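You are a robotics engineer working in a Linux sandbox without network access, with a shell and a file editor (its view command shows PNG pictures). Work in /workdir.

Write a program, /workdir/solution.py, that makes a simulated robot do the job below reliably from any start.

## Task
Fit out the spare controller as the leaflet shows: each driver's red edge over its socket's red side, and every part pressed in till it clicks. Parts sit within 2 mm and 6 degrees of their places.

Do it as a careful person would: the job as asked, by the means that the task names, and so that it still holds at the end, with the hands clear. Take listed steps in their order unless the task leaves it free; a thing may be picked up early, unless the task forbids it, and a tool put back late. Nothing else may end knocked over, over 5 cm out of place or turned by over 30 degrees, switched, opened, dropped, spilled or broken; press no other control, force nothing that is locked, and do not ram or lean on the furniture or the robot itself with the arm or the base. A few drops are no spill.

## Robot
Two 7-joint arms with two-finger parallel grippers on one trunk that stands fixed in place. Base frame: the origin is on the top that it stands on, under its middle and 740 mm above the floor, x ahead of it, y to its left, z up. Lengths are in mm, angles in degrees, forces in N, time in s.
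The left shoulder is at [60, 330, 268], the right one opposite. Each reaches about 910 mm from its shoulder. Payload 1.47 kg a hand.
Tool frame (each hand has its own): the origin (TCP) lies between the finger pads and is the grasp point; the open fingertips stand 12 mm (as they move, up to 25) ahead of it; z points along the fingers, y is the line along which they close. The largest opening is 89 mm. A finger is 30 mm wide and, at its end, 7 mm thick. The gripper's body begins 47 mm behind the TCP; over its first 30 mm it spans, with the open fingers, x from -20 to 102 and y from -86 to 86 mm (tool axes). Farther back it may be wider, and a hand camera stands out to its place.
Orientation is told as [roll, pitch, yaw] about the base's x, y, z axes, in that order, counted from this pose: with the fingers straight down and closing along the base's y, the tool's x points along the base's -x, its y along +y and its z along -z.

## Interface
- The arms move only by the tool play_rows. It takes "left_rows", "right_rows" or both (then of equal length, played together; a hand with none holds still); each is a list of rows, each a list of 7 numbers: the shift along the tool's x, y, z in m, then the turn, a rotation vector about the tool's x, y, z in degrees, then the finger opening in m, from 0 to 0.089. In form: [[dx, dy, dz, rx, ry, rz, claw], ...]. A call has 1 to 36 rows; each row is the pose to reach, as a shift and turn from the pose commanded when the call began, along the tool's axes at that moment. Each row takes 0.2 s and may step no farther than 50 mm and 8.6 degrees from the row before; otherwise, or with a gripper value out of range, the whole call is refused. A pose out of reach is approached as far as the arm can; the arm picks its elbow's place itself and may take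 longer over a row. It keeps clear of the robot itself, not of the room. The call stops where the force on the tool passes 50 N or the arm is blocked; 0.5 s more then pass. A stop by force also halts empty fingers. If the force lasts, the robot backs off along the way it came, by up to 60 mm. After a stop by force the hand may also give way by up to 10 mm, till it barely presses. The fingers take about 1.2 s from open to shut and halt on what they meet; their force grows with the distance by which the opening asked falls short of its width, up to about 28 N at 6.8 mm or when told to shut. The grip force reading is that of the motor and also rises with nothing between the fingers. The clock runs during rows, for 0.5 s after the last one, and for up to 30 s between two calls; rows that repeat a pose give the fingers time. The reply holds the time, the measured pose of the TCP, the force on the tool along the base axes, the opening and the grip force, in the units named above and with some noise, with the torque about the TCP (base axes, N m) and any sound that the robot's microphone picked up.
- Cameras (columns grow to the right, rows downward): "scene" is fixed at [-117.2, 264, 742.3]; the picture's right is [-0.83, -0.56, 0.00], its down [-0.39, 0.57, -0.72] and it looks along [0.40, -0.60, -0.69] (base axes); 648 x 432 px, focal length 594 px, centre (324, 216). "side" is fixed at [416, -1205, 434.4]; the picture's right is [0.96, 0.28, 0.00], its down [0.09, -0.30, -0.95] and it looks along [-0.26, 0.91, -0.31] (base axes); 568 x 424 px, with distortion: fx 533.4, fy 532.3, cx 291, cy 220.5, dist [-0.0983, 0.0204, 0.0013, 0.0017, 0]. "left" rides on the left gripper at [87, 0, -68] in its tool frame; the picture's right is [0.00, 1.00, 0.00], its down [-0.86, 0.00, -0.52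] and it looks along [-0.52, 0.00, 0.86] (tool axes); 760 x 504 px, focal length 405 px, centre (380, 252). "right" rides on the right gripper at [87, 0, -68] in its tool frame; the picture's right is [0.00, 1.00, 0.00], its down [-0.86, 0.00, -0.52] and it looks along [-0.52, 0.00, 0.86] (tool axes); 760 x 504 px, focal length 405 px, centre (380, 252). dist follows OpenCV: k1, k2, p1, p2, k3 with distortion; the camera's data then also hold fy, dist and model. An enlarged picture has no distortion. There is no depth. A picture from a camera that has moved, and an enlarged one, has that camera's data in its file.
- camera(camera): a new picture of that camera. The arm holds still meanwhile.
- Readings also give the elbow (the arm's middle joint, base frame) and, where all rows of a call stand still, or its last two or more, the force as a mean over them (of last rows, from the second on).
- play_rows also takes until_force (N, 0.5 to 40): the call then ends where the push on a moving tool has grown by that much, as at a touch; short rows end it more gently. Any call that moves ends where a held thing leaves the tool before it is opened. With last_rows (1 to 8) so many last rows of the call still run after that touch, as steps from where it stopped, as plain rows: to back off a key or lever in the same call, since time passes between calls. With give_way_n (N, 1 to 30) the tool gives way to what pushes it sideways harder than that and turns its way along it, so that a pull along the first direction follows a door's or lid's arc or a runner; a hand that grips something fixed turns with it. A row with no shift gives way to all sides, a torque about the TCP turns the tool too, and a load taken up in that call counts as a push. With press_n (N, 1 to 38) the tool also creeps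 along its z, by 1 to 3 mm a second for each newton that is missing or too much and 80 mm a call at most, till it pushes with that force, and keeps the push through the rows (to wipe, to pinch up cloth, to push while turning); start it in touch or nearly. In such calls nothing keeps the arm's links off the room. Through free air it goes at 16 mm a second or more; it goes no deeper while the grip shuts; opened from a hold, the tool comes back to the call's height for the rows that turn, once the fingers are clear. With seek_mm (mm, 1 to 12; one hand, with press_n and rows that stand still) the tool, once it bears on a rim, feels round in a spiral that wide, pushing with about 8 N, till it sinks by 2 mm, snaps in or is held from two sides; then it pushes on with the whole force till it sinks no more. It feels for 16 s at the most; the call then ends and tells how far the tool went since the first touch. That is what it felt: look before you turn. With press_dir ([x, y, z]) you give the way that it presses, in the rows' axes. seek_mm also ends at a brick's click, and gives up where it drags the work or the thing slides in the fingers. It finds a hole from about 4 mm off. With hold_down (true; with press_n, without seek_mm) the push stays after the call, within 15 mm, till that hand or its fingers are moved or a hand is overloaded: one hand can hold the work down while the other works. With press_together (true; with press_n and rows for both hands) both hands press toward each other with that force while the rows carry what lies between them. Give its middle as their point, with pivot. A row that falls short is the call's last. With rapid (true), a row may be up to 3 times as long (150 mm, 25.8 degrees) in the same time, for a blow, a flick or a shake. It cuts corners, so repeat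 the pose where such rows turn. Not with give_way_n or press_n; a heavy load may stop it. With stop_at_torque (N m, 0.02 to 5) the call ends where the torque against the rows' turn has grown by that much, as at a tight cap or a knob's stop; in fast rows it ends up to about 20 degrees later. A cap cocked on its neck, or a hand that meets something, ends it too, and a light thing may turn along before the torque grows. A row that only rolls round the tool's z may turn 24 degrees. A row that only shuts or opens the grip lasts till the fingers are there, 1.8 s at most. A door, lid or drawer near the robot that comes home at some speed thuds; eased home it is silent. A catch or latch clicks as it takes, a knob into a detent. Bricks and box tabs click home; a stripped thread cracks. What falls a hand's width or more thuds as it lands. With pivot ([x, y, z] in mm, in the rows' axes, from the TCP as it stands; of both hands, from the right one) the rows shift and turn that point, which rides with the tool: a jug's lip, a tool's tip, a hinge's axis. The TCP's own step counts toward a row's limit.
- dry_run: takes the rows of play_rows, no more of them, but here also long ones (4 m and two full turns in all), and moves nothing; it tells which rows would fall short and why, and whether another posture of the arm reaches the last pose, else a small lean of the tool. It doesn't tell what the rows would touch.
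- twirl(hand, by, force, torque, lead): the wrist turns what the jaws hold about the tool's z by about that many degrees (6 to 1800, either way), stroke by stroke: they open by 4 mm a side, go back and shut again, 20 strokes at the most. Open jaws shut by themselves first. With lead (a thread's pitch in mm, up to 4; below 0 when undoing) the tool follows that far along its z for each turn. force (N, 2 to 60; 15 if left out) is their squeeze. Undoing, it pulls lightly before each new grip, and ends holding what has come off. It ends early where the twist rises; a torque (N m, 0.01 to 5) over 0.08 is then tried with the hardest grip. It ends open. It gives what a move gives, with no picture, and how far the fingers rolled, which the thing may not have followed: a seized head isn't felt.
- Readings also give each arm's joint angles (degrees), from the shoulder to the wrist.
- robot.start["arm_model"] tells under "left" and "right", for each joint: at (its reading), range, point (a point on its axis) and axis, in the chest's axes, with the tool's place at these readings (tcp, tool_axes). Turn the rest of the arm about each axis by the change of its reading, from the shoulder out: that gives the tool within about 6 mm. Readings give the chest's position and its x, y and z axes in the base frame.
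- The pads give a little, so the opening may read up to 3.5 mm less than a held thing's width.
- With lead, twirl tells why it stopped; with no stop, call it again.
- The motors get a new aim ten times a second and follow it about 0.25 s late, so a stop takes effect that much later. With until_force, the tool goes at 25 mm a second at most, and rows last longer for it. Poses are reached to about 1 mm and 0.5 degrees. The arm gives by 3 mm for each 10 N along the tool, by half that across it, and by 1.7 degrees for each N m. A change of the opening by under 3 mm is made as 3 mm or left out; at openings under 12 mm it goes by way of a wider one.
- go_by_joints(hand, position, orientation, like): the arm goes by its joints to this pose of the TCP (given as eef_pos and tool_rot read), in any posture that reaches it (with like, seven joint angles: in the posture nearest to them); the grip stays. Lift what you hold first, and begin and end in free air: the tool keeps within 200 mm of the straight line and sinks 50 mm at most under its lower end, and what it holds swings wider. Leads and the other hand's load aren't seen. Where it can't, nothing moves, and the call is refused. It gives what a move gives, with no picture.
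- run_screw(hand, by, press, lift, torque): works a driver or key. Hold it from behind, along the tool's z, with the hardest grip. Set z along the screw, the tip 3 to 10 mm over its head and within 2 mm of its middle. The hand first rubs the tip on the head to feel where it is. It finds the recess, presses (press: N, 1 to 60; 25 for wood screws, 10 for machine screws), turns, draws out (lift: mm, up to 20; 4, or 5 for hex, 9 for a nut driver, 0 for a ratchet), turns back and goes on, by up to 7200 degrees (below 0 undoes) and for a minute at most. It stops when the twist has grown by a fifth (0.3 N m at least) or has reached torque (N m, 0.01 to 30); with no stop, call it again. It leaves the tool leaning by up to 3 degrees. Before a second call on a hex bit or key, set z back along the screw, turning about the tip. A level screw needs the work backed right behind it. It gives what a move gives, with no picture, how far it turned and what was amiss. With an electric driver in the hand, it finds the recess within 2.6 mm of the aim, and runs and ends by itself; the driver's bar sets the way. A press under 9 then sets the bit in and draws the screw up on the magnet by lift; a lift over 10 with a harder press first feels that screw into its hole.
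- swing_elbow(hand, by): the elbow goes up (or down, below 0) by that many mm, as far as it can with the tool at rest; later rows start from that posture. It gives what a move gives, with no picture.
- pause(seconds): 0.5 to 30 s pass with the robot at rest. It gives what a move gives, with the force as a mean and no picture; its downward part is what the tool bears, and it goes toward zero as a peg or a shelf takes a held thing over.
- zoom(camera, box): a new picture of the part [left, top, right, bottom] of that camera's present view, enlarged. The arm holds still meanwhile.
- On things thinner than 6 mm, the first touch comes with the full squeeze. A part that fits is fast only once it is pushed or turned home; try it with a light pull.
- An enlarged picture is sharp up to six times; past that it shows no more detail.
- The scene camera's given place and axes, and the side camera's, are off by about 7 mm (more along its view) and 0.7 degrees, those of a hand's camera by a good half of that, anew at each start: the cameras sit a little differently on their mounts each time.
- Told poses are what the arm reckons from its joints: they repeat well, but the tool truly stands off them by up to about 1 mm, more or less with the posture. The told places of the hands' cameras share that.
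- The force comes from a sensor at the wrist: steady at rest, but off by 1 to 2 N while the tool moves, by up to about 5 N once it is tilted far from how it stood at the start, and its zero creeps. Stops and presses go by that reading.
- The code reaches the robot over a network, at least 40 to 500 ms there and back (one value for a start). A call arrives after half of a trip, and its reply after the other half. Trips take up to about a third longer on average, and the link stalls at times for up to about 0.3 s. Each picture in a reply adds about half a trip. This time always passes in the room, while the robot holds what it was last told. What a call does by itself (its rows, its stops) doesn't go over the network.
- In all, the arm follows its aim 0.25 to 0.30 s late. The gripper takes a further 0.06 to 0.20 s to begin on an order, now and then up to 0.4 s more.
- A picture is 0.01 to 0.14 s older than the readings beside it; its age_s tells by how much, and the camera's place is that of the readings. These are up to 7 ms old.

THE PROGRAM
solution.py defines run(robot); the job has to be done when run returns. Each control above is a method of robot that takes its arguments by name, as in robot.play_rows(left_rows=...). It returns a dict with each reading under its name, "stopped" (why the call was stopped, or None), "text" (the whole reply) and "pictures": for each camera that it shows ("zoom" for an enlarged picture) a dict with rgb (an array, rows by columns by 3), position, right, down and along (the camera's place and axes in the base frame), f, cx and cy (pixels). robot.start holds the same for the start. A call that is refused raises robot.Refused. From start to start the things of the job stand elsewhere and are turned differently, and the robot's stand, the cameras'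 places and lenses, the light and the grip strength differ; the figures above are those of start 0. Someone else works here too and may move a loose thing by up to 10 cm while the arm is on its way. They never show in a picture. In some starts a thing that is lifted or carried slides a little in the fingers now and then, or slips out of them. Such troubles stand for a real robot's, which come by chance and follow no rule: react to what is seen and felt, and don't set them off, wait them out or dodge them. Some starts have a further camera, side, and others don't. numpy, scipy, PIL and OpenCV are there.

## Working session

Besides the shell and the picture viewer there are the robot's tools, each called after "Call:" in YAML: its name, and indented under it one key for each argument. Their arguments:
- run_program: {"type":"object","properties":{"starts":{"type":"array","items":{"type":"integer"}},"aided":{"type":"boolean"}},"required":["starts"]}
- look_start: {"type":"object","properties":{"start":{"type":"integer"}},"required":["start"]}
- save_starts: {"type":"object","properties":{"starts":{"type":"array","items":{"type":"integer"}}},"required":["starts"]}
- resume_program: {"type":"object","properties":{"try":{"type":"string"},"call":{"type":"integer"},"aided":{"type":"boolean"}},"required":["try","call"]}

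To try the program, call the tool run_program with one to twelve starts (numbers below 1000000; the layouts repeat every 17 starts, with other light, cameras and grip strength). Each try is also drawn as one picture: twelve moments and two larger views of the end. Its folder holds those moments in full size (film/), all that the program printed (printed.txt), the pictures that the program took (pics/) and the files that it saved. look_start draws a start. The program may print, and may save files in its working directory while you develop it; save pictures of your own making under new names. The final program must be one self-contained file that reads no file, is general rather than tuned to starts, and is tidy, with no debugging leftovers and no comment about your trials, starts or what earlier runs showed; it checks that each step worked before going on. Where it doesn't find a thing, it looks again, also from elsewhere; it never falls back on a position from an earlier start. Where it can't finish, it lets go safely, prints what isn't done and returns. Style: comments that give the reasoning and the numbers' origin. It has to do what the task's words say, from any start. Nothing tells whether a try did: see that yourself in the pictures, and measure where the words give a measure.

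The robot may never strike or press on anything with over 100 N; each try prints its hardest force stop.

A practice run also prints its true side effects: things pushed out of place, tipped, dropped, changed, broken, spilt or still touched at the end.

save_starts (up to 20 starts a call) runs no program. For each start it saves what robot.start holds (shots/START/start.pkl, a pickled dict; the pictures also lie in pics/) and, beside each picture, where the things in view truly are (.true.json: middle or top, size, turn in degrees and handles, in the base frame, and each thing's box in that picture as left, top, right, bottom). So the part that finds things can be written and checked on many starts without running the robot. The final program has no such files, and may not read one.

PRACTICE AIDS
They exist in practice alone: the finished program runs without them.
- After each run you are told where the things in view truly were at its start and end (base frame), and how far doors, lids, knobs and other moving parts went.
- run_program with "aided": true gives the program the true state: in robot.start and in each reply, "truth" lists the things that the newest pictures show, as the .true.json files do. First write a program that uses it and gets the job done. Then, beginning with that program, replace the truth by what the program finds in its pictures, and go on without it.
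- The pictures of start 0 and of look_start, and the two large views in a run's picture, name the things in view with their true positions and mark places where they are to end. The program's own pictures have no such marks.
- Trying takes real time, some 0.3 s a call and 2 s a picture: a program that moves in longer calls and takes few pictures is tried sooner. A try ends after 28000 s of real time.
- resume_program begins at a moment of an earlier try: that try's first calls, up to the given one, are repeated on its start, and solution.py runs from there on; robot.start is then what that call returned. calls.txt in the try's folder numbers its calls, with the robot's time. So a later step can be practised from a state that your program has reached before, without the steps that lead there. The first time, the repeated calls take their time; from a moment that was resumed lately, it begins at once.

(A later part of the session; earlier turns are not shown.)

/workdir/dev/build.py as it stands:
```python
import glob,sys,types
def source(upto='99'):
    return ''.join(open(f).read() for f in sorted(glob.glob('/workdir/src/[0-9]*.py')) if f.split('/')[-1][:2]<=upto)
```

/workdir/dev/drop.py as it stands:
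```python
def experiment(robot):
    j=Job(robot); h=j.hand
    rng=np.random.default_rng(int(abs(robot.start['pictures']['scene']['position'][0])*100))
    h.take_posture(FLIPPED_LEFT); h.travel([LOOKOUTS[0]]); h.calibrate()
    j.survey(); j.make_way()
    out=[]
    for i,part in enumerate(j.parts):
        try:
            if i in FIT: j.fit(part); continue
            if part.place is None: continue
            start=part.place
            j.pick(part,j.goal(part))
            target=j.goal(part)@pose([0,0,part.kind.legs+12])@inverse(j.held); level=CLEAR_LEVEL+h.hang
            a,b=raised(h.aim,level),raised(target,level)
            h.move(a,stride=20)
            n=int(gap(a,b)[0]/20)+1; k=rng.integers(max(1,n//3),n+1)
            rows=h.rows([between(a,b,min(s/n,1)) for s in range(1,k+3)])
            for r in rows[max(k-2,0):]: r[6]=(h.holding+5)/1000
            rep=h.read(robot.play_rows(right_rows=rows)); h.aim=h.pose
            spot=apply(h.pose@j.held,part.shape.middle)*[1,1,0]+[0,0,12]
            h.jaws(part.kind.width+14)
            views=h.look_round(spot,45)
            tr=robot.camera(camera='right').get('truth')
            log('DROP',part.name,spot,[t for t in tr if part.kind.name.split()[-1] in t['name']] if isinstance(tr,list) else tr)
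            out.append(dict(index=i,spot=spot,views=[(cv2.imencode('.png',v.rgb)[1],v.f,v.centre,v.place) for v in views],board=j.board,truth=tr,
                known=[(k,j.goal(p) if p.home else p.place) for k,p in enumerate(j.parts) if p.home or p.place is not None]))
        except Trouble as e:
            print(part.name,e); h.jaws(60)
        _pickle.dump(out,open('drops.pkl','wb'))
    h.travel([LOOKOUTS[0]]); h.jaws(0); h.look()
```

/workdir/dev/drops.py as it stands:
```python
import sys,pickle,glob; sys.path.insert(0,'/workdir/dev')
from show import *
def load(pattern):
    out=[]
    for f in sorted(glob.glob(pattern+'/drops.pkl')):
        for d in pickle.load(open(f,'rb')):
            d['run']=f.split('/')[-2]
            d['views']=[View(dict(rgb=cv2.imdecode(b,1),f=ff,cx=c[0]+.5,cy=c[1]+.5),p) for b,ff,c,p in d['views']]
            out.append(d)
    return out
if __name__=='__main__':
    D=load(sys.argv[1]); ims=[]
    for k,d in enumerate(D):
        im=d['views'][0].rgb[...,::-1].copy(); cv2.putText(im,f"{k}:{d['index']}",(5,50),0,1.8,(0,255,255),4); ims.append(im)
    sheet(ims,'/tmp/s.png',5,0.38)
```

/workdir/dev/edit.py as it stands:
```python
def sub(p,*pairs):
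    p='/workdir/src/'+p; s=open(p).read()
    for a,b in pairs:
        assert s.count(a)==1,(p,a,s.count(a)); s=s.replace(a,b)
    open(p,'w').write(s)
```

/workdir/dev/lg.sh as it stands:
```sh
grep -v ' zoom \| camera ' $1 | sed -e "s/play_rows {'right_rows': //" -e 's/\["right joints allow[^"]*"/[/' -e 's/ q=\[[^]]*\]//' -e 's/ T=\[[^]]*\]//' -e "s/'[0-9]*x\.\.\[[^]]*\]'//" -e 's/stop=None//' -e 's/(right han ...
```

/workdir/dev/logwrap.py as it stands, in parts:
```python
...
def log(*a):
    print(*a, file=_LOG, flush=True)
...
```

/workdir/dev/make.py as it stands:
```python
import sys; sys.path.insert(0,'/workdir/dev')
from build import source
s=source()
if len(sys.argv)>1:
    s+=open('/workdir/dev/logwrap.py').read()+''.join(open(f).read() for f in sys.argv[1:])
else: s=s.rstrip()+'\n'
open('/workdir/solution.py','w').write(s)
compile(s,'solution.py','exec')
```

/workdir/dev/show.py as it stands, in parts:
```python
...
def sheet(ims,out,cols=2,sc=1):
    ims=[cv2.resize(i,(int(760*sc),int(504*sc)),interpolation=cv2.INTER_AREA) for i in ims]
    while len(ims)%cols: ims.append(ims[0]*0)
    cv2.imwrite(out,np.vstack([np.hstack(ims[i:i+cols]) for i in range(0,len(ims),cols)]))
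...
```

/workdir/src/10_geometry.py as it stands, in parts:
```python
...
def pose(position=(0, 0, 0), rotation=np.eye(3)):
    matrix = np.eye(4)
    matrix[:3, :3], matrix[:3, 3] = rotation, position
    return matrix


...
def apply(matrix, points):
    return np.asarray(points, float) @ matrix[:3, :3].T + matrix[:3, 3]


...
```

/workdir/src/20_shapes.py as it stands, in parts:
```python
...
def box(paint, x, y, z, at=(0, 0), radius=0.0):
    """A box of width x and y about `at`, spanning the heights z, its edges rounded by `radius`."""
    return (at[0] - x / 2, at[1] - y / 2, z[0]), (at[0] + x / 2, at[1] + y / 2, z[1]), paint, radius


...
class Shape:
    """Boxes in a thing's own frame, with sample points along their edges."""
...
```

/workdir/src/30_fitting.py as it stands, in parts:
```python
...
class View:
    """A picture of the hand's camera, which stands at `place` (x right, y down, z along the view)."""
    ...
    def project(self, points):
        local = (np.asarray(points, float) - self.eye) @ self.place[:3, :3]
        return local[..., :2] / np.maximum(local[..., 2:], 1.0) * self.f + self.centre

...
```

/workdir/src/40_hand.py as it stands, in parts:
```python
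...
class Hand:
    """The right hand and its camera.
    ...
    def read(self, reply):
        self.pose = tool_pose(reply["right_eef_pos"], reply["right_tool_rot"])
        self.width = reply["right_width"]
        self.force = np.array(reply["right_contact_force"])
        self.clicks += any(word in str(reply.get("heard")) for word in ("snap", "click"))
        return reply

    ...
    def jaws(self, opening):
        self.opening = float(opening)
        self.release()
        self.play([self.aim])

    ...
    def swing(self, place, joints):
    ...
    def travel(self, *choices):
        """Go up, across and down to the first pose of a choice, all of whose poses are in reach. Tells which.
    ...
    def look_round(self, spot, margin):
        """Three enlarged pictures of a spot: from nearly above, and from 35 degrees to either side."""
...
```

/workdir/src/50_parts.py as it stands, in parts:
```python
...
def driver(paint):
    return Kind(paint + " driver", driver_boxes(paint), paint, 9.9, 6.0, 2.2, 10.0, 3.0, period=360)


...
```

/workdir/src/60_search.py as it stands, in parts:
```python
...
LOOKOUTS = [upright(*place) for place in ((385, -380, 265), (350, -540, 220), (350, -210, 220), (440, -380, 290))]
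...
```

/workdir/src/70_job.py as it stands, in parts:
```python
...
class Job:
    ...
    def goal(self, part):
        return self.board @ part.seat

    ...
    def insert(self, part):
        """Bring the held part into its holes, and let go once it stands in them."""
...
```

View /tmp/m.png

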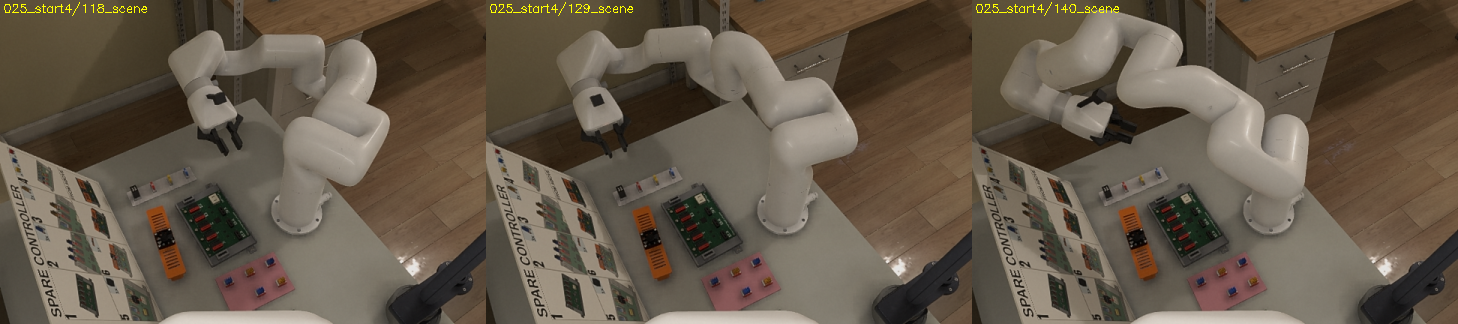

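```bash
cd /workdir
python3 - <<'E'
s=open('dev/drop.py').read()
a=s.index("            spot=apply(h.pose"); b=s.index("        except Trouble")
s=s[:a]+'''            lost=h.pose[:3,3].copy()
            h.jaws(part.kind.width+14); h.travel([LOOKOUTS[0]]); h.jaws(0)
            r=robot.camera(camera='right'); wide=View(r['pictures']['right'],h.pose@h.lens_on_tool)
            name=part.kind.name.replace('driver','stepper driver').replace('relay','bed relay')
            known=[(k,j.goal(p) if p.home else p.place) for k,p in enumerate(j.parts) if p.home or p.place is not None]
            old=[apply(p,j.parts[k].shape.middle) for k,p in known]+[np.array(o['truth']['centre']) for o in out]
            T=[t for t in r['truth'] if t['name']==name]
            if not T: log('DROP unseen'); continue
            t=max(T,key=lambda t:min(np.linalg.norm(np.array(t['centre'])-o) for o in old))
            spot=np.array([*t['centre'][:2],12])+[*rng.normal(0,3,2),0]
            views=h.look_round(spot,110 if i==9 else 30)
            log('DROP',part.name,t['centre'],t['tilt'])
            pack=lambda v:(cv2.imencode('.png',v.rgb)[1],v.f,v.centre,v.place)
            out.append(dict(index=i,spot=spot,lost=lost,views=[pack(v) for v in views+[wide]],board=j.board,truth=t,all=r['truth'],known=known,fingers=list(_tools[-3:])))
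'''+s[b:]
s='''_tools=[]
_zoom=Hand.zoom
def _z(h,*a):
    _tools.append((h.width,h.pose)); return _zoom(h,*a)
Hand.zoom=_z
'''+s.replace("if i in FIT:","if i in ([0,2] if j.board[1,3]<-350 and rng0<0.5 else [0,1,2,3,4] if rng0>0.6 else [0]):").replace("    out=[]","    out=[]; rng0=rng.random()")
open('dev/drop.py','w').write(s)
E
python3 dev/make.py dev/trace.py dev/drop.py; python3 - <<'E'
import json
for n in (0,1,2,4,14):
    for t in json.load(open(f'/workdir/shots/{n}/pics/000_scene.true.json'))['things']:
        if 'controller' in t['name']: print(n,{k:v for k,v in t.items() if k!='box'})
E
```

```text
1 {'name': 'controller leaflet', 'centre': [588.0, -387.0, 133.0], 'size': [420.0, 193.0, 265.0], 'yaw': -95.0, 'tilt': 0, 'foot_top_z': [0.0, 265.0]}
2 {'name': 'controller leaflet', 'centre': [539.0, -379.0, 133.0], 'size': [420.0, 193.0, 265.0], 'yaw': -82.0, 'tilt': 0, 'foot_top_z': [0.0, 265.0]}
14 {'name': 'controller leaflet', 'centre': [558.0, -315.0, 133.0], 'size': [420.0, 193.0, 265.0], 'yaw': -74.0, 'tilt': 0, 'foot_top_z': [0.0, 265.0]}
```

Call:
run_program:
  starts: [2,5,7,11,12,16]
  aided: true

```text
start 2: the program ran to its end; ended at 310 s after 280 calls; force stops 0; side effects: none; picture: runs/026_start2/film.png
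truly, at the start (base frame, mm): blue stepper driver middle [181.0, -239.0, 16.0], turned -96.0 degrees; blue stepper driver middle [238.0, -195.0, 16.0], turned -96.0 degrees; blue stepper driver middle [284.0, -251.0, 16.0], turned -96.0 degrees; gold stepper driver middle [232.0, -245.0, 16.0], turned -96.0 degrees; gold stepper driver middle [186.0, -190.0, 16.0], turned -96.0 degrees; red fuse middle [304.0, -584.0, 15.0], turned -113.0 degrees; blue fuse middle [219.0, -548.0, 15.0], turned -113.0 degrees; yellow fuse middle [261.0, -566.0, 15.0], turned -113.0 degrees; bed relay middle [346.0, -602.0, 22.0], turned -113.0 degrees; fan bridge middle [369.0, -406.0, 22.0], turned -87.0 degrees; carriage leaflet middle [549.0, 88.0, 133.0], turned -90.0 degrees; thumb nut middle [266.0, 60.0, 41.0], turned -90.0 degrees; carriage wheel middle [230.0, -112.0, 17.0], turned -90.0 degrees; carriage wheel middle [266.0, 60.0, 19.0], turned -90.0 degrees; wheel stand middle [230.0, -112.0, 9.0], turned -90.0 degrees; controller leaflet middle [539.0, -379.0, 133.0], turned -82.0 degrees
truly, at the end (base frame, mm): blue stepper driver middle [277.0, -376.0, 26.0], turned -90.0 degrees; blue stepper driver middle [277.0, -347.0, 26.0], turned -91.0 degrees; blue stepper driver middle [277.0, -405.0, 26.0], turned -90.0 degrees; gold stepper driver middle [277.0, -463.0, 26.0], turned -90.0 degrees; gold stepper driver middle [277.0, -434.0, 26.0], turned -90.0 degrees; red fuse middle [248.0, -519.0, 2.0], turned -69.0 degrees; blue fuse middle [120.0, -474.0, 2.0], turned 94.0 degrees; yellow fuse middle [168.0, -590.0, 2.0], turned 50.0 degrees; bed relay middle [288.0, -574.0, 23.0], turned 153.0 degrees; fan bridge middle [411.0, -495.0, 22.0], turned -86.0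 degrees; controller leaflet middle [539.0, -379.0, 133.0], turned -82.0 degrees; carriage leaflet middle [549.0, 88.0, 133.0], turned -90.0 degrees; antistatic mat middle [235.0, -220.0, 2.0], turned -96.0 degrees; fuse stand middle [282.0, -576.0, 7.0], turned -113.0 degrees; carriage wheel middle [230.0, -112.0, 17.0], turned -90.0 degrees; wheel stand middle [230.0, -112.0, 9.0], turned -90.0 degrees
fan bridge in its posts it is no longer where it was seen

start 5: the program ran to its end; ended at 404 s after 309 calls; force stops 0; side effects: none; picture: runs/026_start5/film.png
truly, at the start (base frame, mm): blue stepper driver middle [134.0, -230.0, 16.0], turned -101.0 degrees; blue stepper driver middle [194.0, -191.0, 16.0], turned -101.0 degrees; blue stepper driver middle [236.0, -250.0, 16.0], turned -101.0 degrees; gold stepper driver middle [185.0, -240.0, 16.0], turned -101.0 degrees; gold stepper driver middle [143.0, -181.0, 16.0], turned -101.0 degrees; red fuse middle [234.0, -578.0, 15.0], turned -86.0 degrees; blue fuse middle [142.0, -585.0, 15.0], turned -86.0 degrees; yellow fuse middle [188.0, -582.0, 15.0], turned -86.0 degrees; bed relay middle [280.0, -575.0, 22.0], turned -86.0 degrees; fan bridge middle [342.0, -405.0, 22.0], turned -90.0 degrees; carriage leaflet middle [549.0, 88.0, 133.0], turned -90.0 degrees; thumb nut middle [266.0, 60.0, 41.0], turned -90.0 degrees; carriage wheel middle [230.0, -112.0, 17.0], turned -90.0 degrees; wheel stand middle [230.0, -112.0, 9.0], turned -90.0 degrees; front plate middle [236.0, 88.0, 38.0], turned -90.0 degrees; thumb nut middle [266.0, 116.0, 41.0], turned -90.0 degrees
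truly, at the end (base frame, mm): blue stepper driver middle [277.0, -405.0, 26.0], turned -90.0 degrees; blue stepper driver middle [277.0, -347.0, 26.0], turned -90.0 degrees; blue stepper driver middle [283.0, -254.0, 7.0], turned 71.0 degrees; gold stepper driver middle [230.0, -257.0, 14.0], turned 144.0 degrees; gold stepper driver middle [227.0, -489.0, 20.0], turned -92.0 degrees; red fuse middle [204.0, -422.0, 14.0], turned -85.0 degrees; blue fuse middle [169.0, -435.0, 2.0], turned 158.0 degrees; yellow fuse middle [221.0, -523.0, 4.0], turned -96.0 degrees; bed relay middle [247.0, -563.0, 15.0], turned 75.0 degrees; fan bridge middle [246.0, -417.0, 39.0], turned -85.0 degrees; controller leaflet middle [512.0, -480.0, 133.0], turned -92.0 degrees; carriage leaflet middle [549.0, 88.0, 133.0], turned -90.0 degrees; thumb nut middle [266.0, 60.0, 41.0], turned -90.0 degrees; carriage wheel middle [230.0, -112.0, 17.0], turned -90.0 degrees; wheel stand middle [230.0, -112.0, 9.0], turned -90.0 degrees; front plate middle [236.0, 88.0, 38.0], turned -90.0 degrees

start 7: the program ran to its end; ended at 438 s after 307 calls; force stops 0; side effects: none; picture: runs/026_start7/film.png
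truly, at the start (base frame, mm): blue stepper driver middle [180.0, -141.0, 16.0], turned -101.0 degrees; blue stepper driver middle [241.0, -102.0, 16.0], turned -101.0 degrees; blue stepper driver middle [282.0, -161.0, 16.0], turned -101.0 degrees; gold stepper driver middle [231.0, -151.0, 16.0], turned -101.0 degrees; gold stepper driver middle [189.0, -92.0, 16.0], turned -101.0 degrees; red fuse middle [307.0, -525.0, 15.0], turned -114.0 degrees; blue fuse middle [223.0, -487.0, 15.0], turned -114.0 degrees; yellow fuse middle [265.0, -506.0, 15.0], turned -114.0 degrees; bed relay middle [349.0, -544.0, 22.0], turned -114.0 degrees; fan bridge middle [331.0, -320.0, 22.0], turned -88.0 degrees; carriage leaflet middle [549.0, 188.0, 133.0], turned -90.0 degrees; carriage wheel middle [230.0, -12.0, 17.0], turned -90.0 degrees; thumb nut middle [266.0, 160.0, 41.0], turned -90.0 degrees; wheel stand middle [230.0, -12.0, 9.0], turned -90.0 degrees; carriage wheel middle [266.0, 160.0, 19.0], turned -90.0 degrees; antistatic mat middle [236.0, -127.0, 2.0], turned -101.0 degrees
truly, at the end (base frame, mm): blue stepper driver middle [277.0, -305.0, 26.0], turned -90.0 degrees; blue stepper driver middle [277.0, -247.0, 26.0], turned -90.0 degrees; blue stepper driver middle [277.0, -276.0, 26.0], turned -90.0 degrees; gold stepper driver middle [277.0, -363.0, 26.0], turned -90.0 degrees; gold stepper driver middle [277.0, -334.0, 26.0], turned -90.0 degrees; red fuse middle [244.0, -391.0, 14.0], turned 58.0 degrees; blue fuse middle [234.0, -419.0, 2.0], turned 173.0 degrees; yellow fuse middle [251.0, -440.0, 2.0], turned -150.0 degrees; bed relay middle [275.0, -463.0, 8.0], turned 168.0 degrees; fan bridge middle [387.0, -320.0, 22.0], turned -89.0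 degrees; controller leaflet middle [531.0, -363.0, 133.0], turned -85.0 degrees; carriage leaflet middle [549.0, 188.0, 133.0], turned -90.0 degrees; fuse stand middle [286.0, -515.0, 7.0], turned -114.0 degrees; carriage wheel middle [230.0, -12.0, 17.0], turned -90.0 degrees; thumb nut middle [266.0, 160.0, 41.0], turned -90.0 degrees; wheel stand middle [230.0, -12.0, 9.0], turned -90.0 degrees

start 11: the program ran to its end; ended at 409 s after 296 calls; force stops 0; side effects: none; picture: runs/026_start11/film.png
truly, at the start (base frame, mm): blue stepper driver middle [237.0, -239.0, 16.0], turned -103.0 degrees; blue stepper driver middle [299.0, -202.0, 16.0], turned -103.0 degrees; blue stepper driver middle [338.0, -262.0, 16.0], turned -103.0 degrees; gold stepper driver middle [287.0, -250.0, 16.0], turned -103.0 degrees; gold stepper driver middle [248.0, -190.0, 16.0], turned -103.0 degrees; red fuse middle [343.0, -568.0, 15.0], turned -73.0 degrees; blue fuse middle [255.0, -596.0, 15.0], turned -73.0 degrees; yellow fuse middle [299.0, -582.0, 15.0], turned -73.0 degrees; bed relay middle [387.0, -555.0, 22.0], turned -73.0 degrees; fan bridge middle [353.0, -401.0, 22.0], turned -94.0 degrees; carriage leaflet middle [549.0, 88.0, 133.0], turned -90.0 degrees; thumb nut middle [266.0, 60.0, 41.0], turned -90.0 degrees; carriage wheel middle [266.0, 60.0, 19.0], turned -90.0 degrees; thumb nut middle [266.0, 116.0, 41.0], turned -90.0 degrees; front plate middle [236.0, 88.0, 38.0], turned -90.0 degrees; carriage wheel middle [230.0, -112.0, 17.0], turned -90.0 degrees
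truly, at the end (base frame, mm): blue stepper driver middle [277.0, -405.0, 26.0], turned -90.0 degrees; blue stepper driver middle [277.0, -347.0, 26.0], turned -90.0 degrees; blue stepper driver middle [277.0, -376.0, 26.0], turned -90.0 degrees; gold stepper driver middle [277.0, -463.0, 26.0], turned -90.0 degrees; gold stepper driver middle [277.0, -434.0, 26.0], turned -90.0 degrees; red fuse middle [251.0, -442.0, 14.0], turned -101.0 degrees; blue fuse middle [348.0, -524.0, 2.0], turned 45.0 degrees; yellow fuse middle [253.0, -461.0, 16.0], turned -27.0 degrees; bed relay middle [279.0, -538.0, 8.0], turned -120.0 degrees; fan bridge middle [342.0, -405.0, 22.0], turned -94.0 degrees; controller leaflet middle [557.0, -475.0, 133.0], turned -96.0 degrees; carriage leaflet middle [549.0, 88.0, 133.0], turned -90.0 degrees; thumb nut middle [266.0, 60.0, 41.0], turned -90.0 degrees; antistatic mat middle [293.0, -226.0, 2.0], turned -103.0 degrees; carriage wheel middle [266.0, 60.0, 19.0], turned -90.0 degrees; thumb nut middle [266.0, 116.0, 41.0], turned -90.0 degrees

start 12: the program ran to its end; ended at 393 s after 304 calls; force stops 0; side effects: none; picture: runs/026_start12/film.png
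truly, at the start (base frame, mm): blue stepper driver middle [182.0, -256.0, 16.0], turned -77.0 degrees; blue stepper driver middle [222.0, -196.0, 16.0], turned -77.0 degrees; blue stepper driver middle [284.0, -233.0, 16.0], turned -77.0 degrees; gold stepper driver middle [233.0, -244.0, 16.0], turned -77.0 degrees; gold stepper driver middle [171.0, -207.0, 16.0], turned -77.0 degrees; red fuse middle [262.0, -615.0, 15.0], turned -81.0 degrees; blue fuse middle [171.0, -630.0, 15.0], turned -81.0 degrees; yellow fuse middle [216.0, -623.0, 15.0], turned -81.0 degrees; bed relay middle [307.0, -608.0, 22.0], turned -81.0 degrees; fan bridge middle [361.0, -401.0, 22.0], turned -77.0 degrees; carriage leaflet middle [549.0, 88.0, 133.0], turned -90.0 degrees; thumb nut middle [266.0, 60.0, 41.0], turned -90.0 degrees; fuse stand middle [239.0, -619.0, 7.0], turned -81.0 degrees; thumb nut middle [266.0, 116.0, 41.0], turned -90.0 degrees; carriage wheel middle [266.0, 60.0, 19.0], turned -90.0 degrees; front plate middle [236.0, 88.0, 38.0], turned -90.0 degrees
truly, at the end (base frame, mm): blue stepper driver middle [277.0, -405.0, 27.0], turned -90.0 degrees; blue stepper driver middle [277.0, -347.0, 26.0], turned -90.0 degrees; blue stepper driver middle [277.0, -376.0, 27.0], turned -90.0 degrees; gold stepper driver middle [277.0, -463.0, 26.0], turned -91.0 degrees; gold stepper driver middle [277.0, -434.0, 26.0], turned -90.0 degrees; red fuse middle [203.0, -491.0, 20.0], turned 59.0 degrees; blue fuse middle [233.0, -514.0, 6.0], turned -107.0 degrees; yellow fuse middle [217.0, -519.0, 6.0], turned 59.0 degrees; bed relay middle [229.0, -599.0, 12.0], turned 81.0 degrees; fan bridge middle [344.0, -411.0, 18.0], turned -89.0 degrees; controller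 leaflet middle [572.0, -354.0, 133.0], turned -85.0 degrees; carriage leaflet middle [549.0, 88.0, 133.0], turned -90.0 degrees; thumb nut middle [266.0, 60.0, 41.0], turned -90.0 degrees; thumb nut middle [266.0, 116.0, 41.0], turned -90.0 degrees; carriage wheel middle [266.0, 60.0, 19.0], turned -90.0 degrees; antistatic mat middle [227.0, -220.0, 2.0], turned -77.0 degrees
blue driver in socket Z it met something other than its socket

start 16: the program ran to its end; ended at 431 s after 325 calls; force stops 0; side effects: none; picture: runs/026_start16/film.png
truly, at the start (base frame, mm): blue stepper driver middle [138.0, -142.0, 16.0], turned -100.0 degrees; blue stepper driver middle [198.0, -102.0, 16.0], turned -100.0 degrees; blue stepper driver middle [241.0, -160.0, 16.0], turned -100.0 degrees; gold stepper driver middle [189.0, -151.0, 16.0], turned -100.0 degrees; gold stepper driver middle [147.0, -93.0, 16.0], turned -100.0 degrees; red fuse middle [313.0, -465.0, 15.0], turned -70.0 degrees; blue fuse middle [226.0, -497.0, 15.0], turned -70.0 degrees; yellow fuse middle [270.0, -481.0, 15.0], turned -70.0 degrees; bed relay middle [356.0, -450.0, 22.0], turned -70.0 degrees; fan bridge middle [358.0, -294.0, 22.0], turned -79.0 degrees; controller leaflet middle [561.0, -298.0, 133.0], turned -85.0 degrees; carriage leaflet middle [549.0, 188.0, 133.0], turned -90.0 degrees; carriage wheel middle [230.0, -12.0, 17.0], turned -90.0 degrees; wheel stand middle [230.0, -12.0, 9.0], turned -90.0 degrees; antistatic mat middle [194.0, -127.0, 2.0], turned -100.0 degrees; fuse stand middle [291.0, -473.0, 7.0], turned -70.0 degrees
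truly, at the end (base frame, mm): blue stepper driver middle [277.0, -305.0, 26.0], turned -90.0 degrees; blue stepper driver middle [277.0, -247.0, 26.0], turned -90.0 degrees; blue stepper driver middle [277.0, -276.0, 26.0], turned -90.0 degrees; gold stepper driver middle [277.0, -334.0, 26.0], turned -90.0 degrees; gold stepper driver middle [277.0, -363.0, 26.0], turned -90.0 degrees; red fuse middle [246.0, -318.0, 14.0], turned -113.0 degrees; blue fuse middle [223.0, -447.0, 2.0], turned -72.0 degrees; yellow fuse middle [251.0, -345.0, 14.0], turned -35.0 degrees; bed relay middle [300.0, -539.0, 8.0], turned 160.0 degrees; fan bridge middle [342.0, -299.0, 22.0], turned -84.0 degrees; controller leaflet middle [561.0, -298.0, 133.0], turned -85.0 degrees; fuse stand middle [291.0, -473.0, 7.0], turned -71.0 degrees; carriage leaflet middle [549.0, 188.0, 133.0], turned -90.0 degrees; carriage wheel middle [230.0, -12.0, 17.0], turned -90.0 degrees; wheel stand middle [230.0, -12.0, 9.0], turned -90.0 degrees; antistatic mat middle [194.0, -127.0, 2.0], turned -100.0 degrees
```

```bash
cd /workdir
python3 - <<'E'
s=open('dev/drops.py').read()
s=s.replace('''f"{k}:{d['index']}"''','''f"{k}:t{d['truth']['tilt']}"''').replace("5,0.38","6,0.31")
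open('dev/drops.py','w').write(s)
E
python3 dev/drops.py 'runs/026_*'; python3 dev/sum.py runs/026_start12 | cut -c1-400
```

```text
== 026_start12 blue driver in socket Z it met something other than its socket
S |blue X#20 *20 e0.05 s0.07 |blue Y#49 *14 e0.05 s0.07 |blue Z#80 ![it met something other than its socket #101] pop1 |gold E1#102 s0.66 e0.89 P *21 s-0.0 |gold E2#144 *16 e-0.1 s0.05
```

View /tmp/s.png

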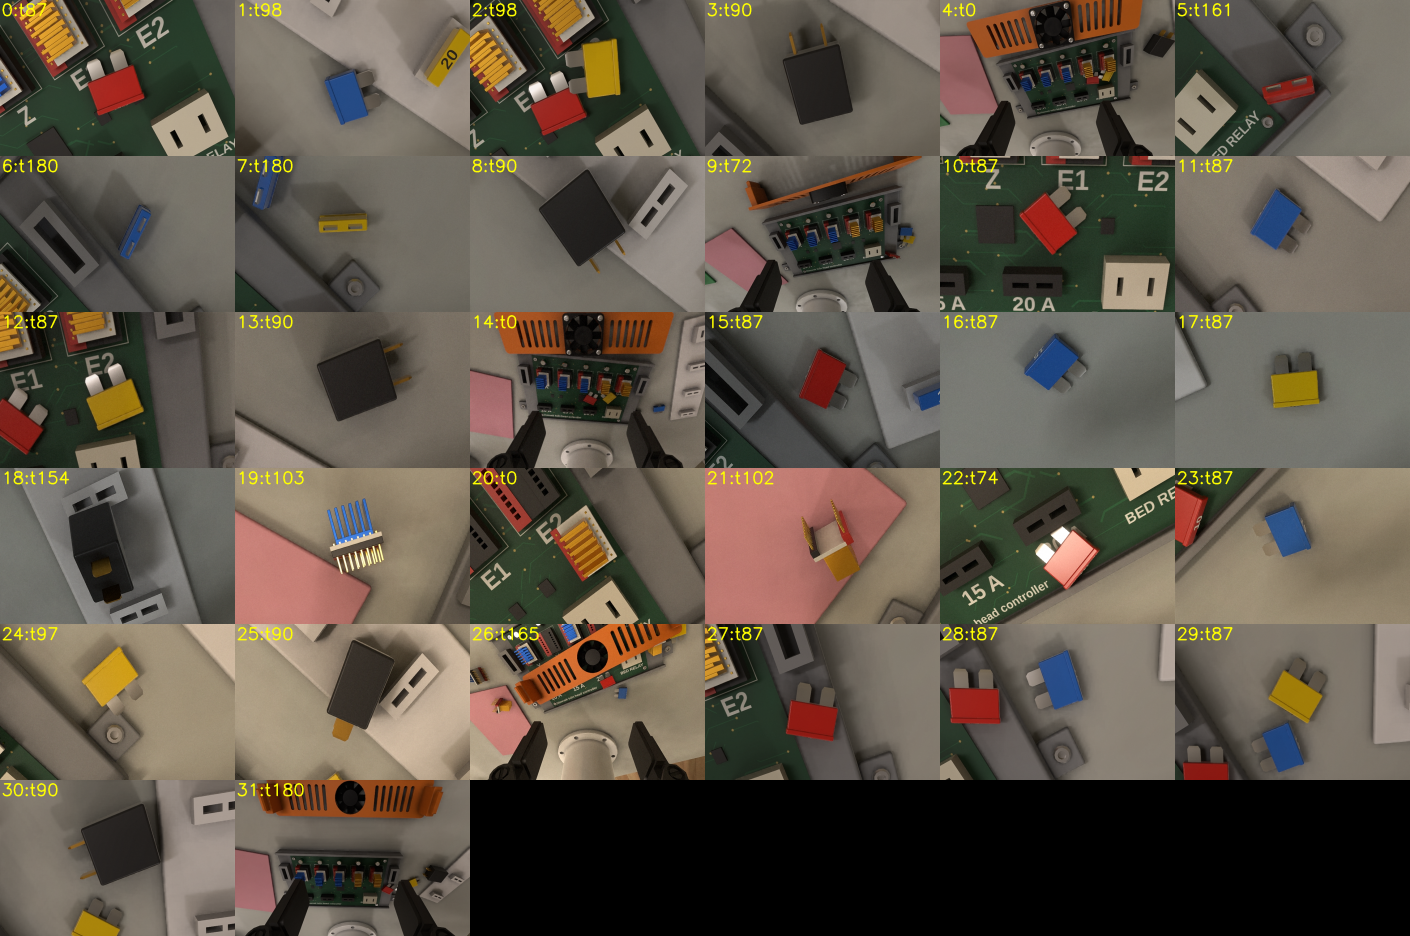

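```bash
cd /workdir && sed -n '/^#86 /,/^#103 /p' runs/026_start12/log.txt > /tmp/l.txt; sh dev/lg.sh /tmp/l.txt 175 | grep -v '^>>' ; grep -o "^#\(8[0-9]\|9[0-9]\|10[01]\) zoom" runs/026_start12/log.txt | tr '\n' ' '
```

```text
#86 , 'until_force': 5} t=116.3 p=[181.4, -256.2, 41.5] r=[-0.2, -0.3, -167.0] F=[0.4, -0.1, 0.0] w=24.1 g=0.1  []
#87 } t=117.8 p=[181.3, -256.3, 41.2] r=[-0.2, -0.3, -167.1] F=[0.3, 0.0, 0.2] w=9.9 g=28.1  []
#88 } t=119.6 p=[181.0, -256.2, 53.2] r=[-0.3, -0.3, -167.0] F=[0.2, -0.1, 0.0] w=9.9 g=28.3  []
<< pick None held [ 1.03  0.   31.1 ][180.  -0.   0.]
#89 dry {'right_rows': } -> 'every row is in reach'
#90 } t=123.6 p=[274.0, -406.0, 69.7] r=[0.0, 0.1, 179.6] F=[0.2, -0.2, 0.7] w=9.9 g=27.3  []
   locate pic91 n=112 g=1 r=4 -> [ 276.54 -405.39   20.04][-0.1  -0.05 -0.29] s=0.88 d=[-0.01 -0.4  -0.  ] cpu=0.4
<< measure View off [-1.61 -0.66 18.26][ 0.1  -0.23 -0.11]
<< hover None 
#92 } t=125.6 p=[274.8, -403.7, 62.7] r=[-0.1, 0.1, 179.6] F=[0.2, -0.8, -0.1] w=9.9 g=28.3  []
#93 , 'until_force': 3} t=127.9 p=[275.1, -404.4, 57.0] r=[-0.1, 0.1, 179.6] F=[0.3, -0.1, 0.3] w=9.9 g=28.0 stop=stopped in row 8 FORCE
#94 } t=129.1 p=[275.1, -404.3, 57.0] r=[0.1, 0.1, 179.6] F=[0.5, -1.9, 3.2] w=9.9 g=28.3  []
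#95 } t=130.2 p=[275.1, -404.3, 57.0] r=[0.1, 0.1, 179.6] F=[0.6, -2.0, 3.1] w=9.9 g=27.9  []
#96 } t=131.4 p=[275.5, -404.8, 55.3] r=[0.1, 0.2, 179.6] F=[1.8, -2.8, 1.5] w=9.9 g=27.8  []
#97 } t=132.6 p=[275.7, -404.6, 54.7] r=[0.2, 0.2, 179.6] F=[1.3, -3.4, 1.6] w=9.9 g=28.3  []
#98 } t=133.7 p=[275.5, -404.8, 53.7] r=[0.0, 0.1, 179.6] F=[0.3, -1.2, 0.6] w=9.9 g=27.7  []
#99 } t=134.9 p=[275.9, -404.9, 52.9] r=[-0.1, 0.1, 179.6] F=[0.4, -0.4, 1.6] w=9.9 g=27.7  []
#100 } t=136.1 p=[276.0, -404.9, 52.9] r=[-0.1, 0.1, 179.6] F=[0.1, -0.1, 3.9] w=9.9 g=27.9  []
   locate pic101 n=112 g=1 r=4 -> [ 276.9  -405.31   20.23][-0.02 -0.04 -0.28] s=0.87 d=[0.36 0.08 0.19] cpu=0.3
<< measure View off [0.28 0.46 1.51][ 0.11 -0.35 -0.13]
<< TROUBLE feel it met something other than its socket
<< TROUBLE insert it met something other than its socket
<< TROUBLE fit it met something other than its socket
#102 } t=138.6 p=[275.3, -405.1, 51.7] r=[0.1, 0.0, 179.6] F=[0.5, -2.7, 1.1] w=60.7 g=0.0  [, 'heard: pop']
<< make_way None 
#103 } t=140.2 p=[275.9, -403.6, 55.6] r=[-0.5, 0.1, 179.7] F=[-1.3, 1.2, 12.4] w=24.4 g=1.4  []
#80 zoom #84 zoom #91 zoom #101 zoom 
```

```bash
cd /workdir && python3 - <<'E'
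exec(open('dev/edit.py').read())
sub('50_parts.py',('9.9, 6.0, 2.2, 10.0','9.9, 6.0, 3.2, 10.0'))
E
cat > /tmp/tray.py <<'E'
import sys; sys.path.insert(0,'/workdir/dev')
from drops import *
D=load('runs/026_*')
def tray():
    b=[box("grey",122,200,(-20,-14),(-28,0))]
    b+=[box("grey",3,200,(-14,-6),(-28+s*61.5,0)) for s in (-1,1)]
    b+=[box("grey",14,16,(-20,-17),(-56,s*108)) for s in (-1,1)]
    b+=[box("steel",6.3,6.3,(-8.45,-1),(21,y)) for y in np.arange(-2,3)*29.]
    b+=[box("black",12,12,(-8.45,-7),(-32,0))]+[box("black",5,5,(-8.45,-7),(-32,y)) for y in (-45,-28,37,52)]
    return b
S=Shape(tray())
def wire(v,S,P,im):
    for lo,hi in zip(S.low,S.high):
        c=np.array(list(itertools.product(*zip(lo,hi)))); px=v.project(apply(P,c))
        for i in range(8):
            for k in (1,2,4):
                if not i&k and i&1 and k>1 or (k==1 and not i&1): cv2.line(im,tuple((px[i]*16).astype(int)),tuple((px[i|k]*16).astype(int)),(0,255,255),1,cv2.LINE_AA,4)
    return im
ims=[]
for k,i in ((4,0),(4,1),(5,1),(24,2),(10,0),(0,2)):
    v=D[k]['views'][i]; ims.append(wire(v,S,D[k]['board'],v.rgb[...,::-1].copy()))
sheet(ims,'/tmp/s.png',2,0.9)
E
python3 /tmp/tray.py
```

```text
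(no output)
```

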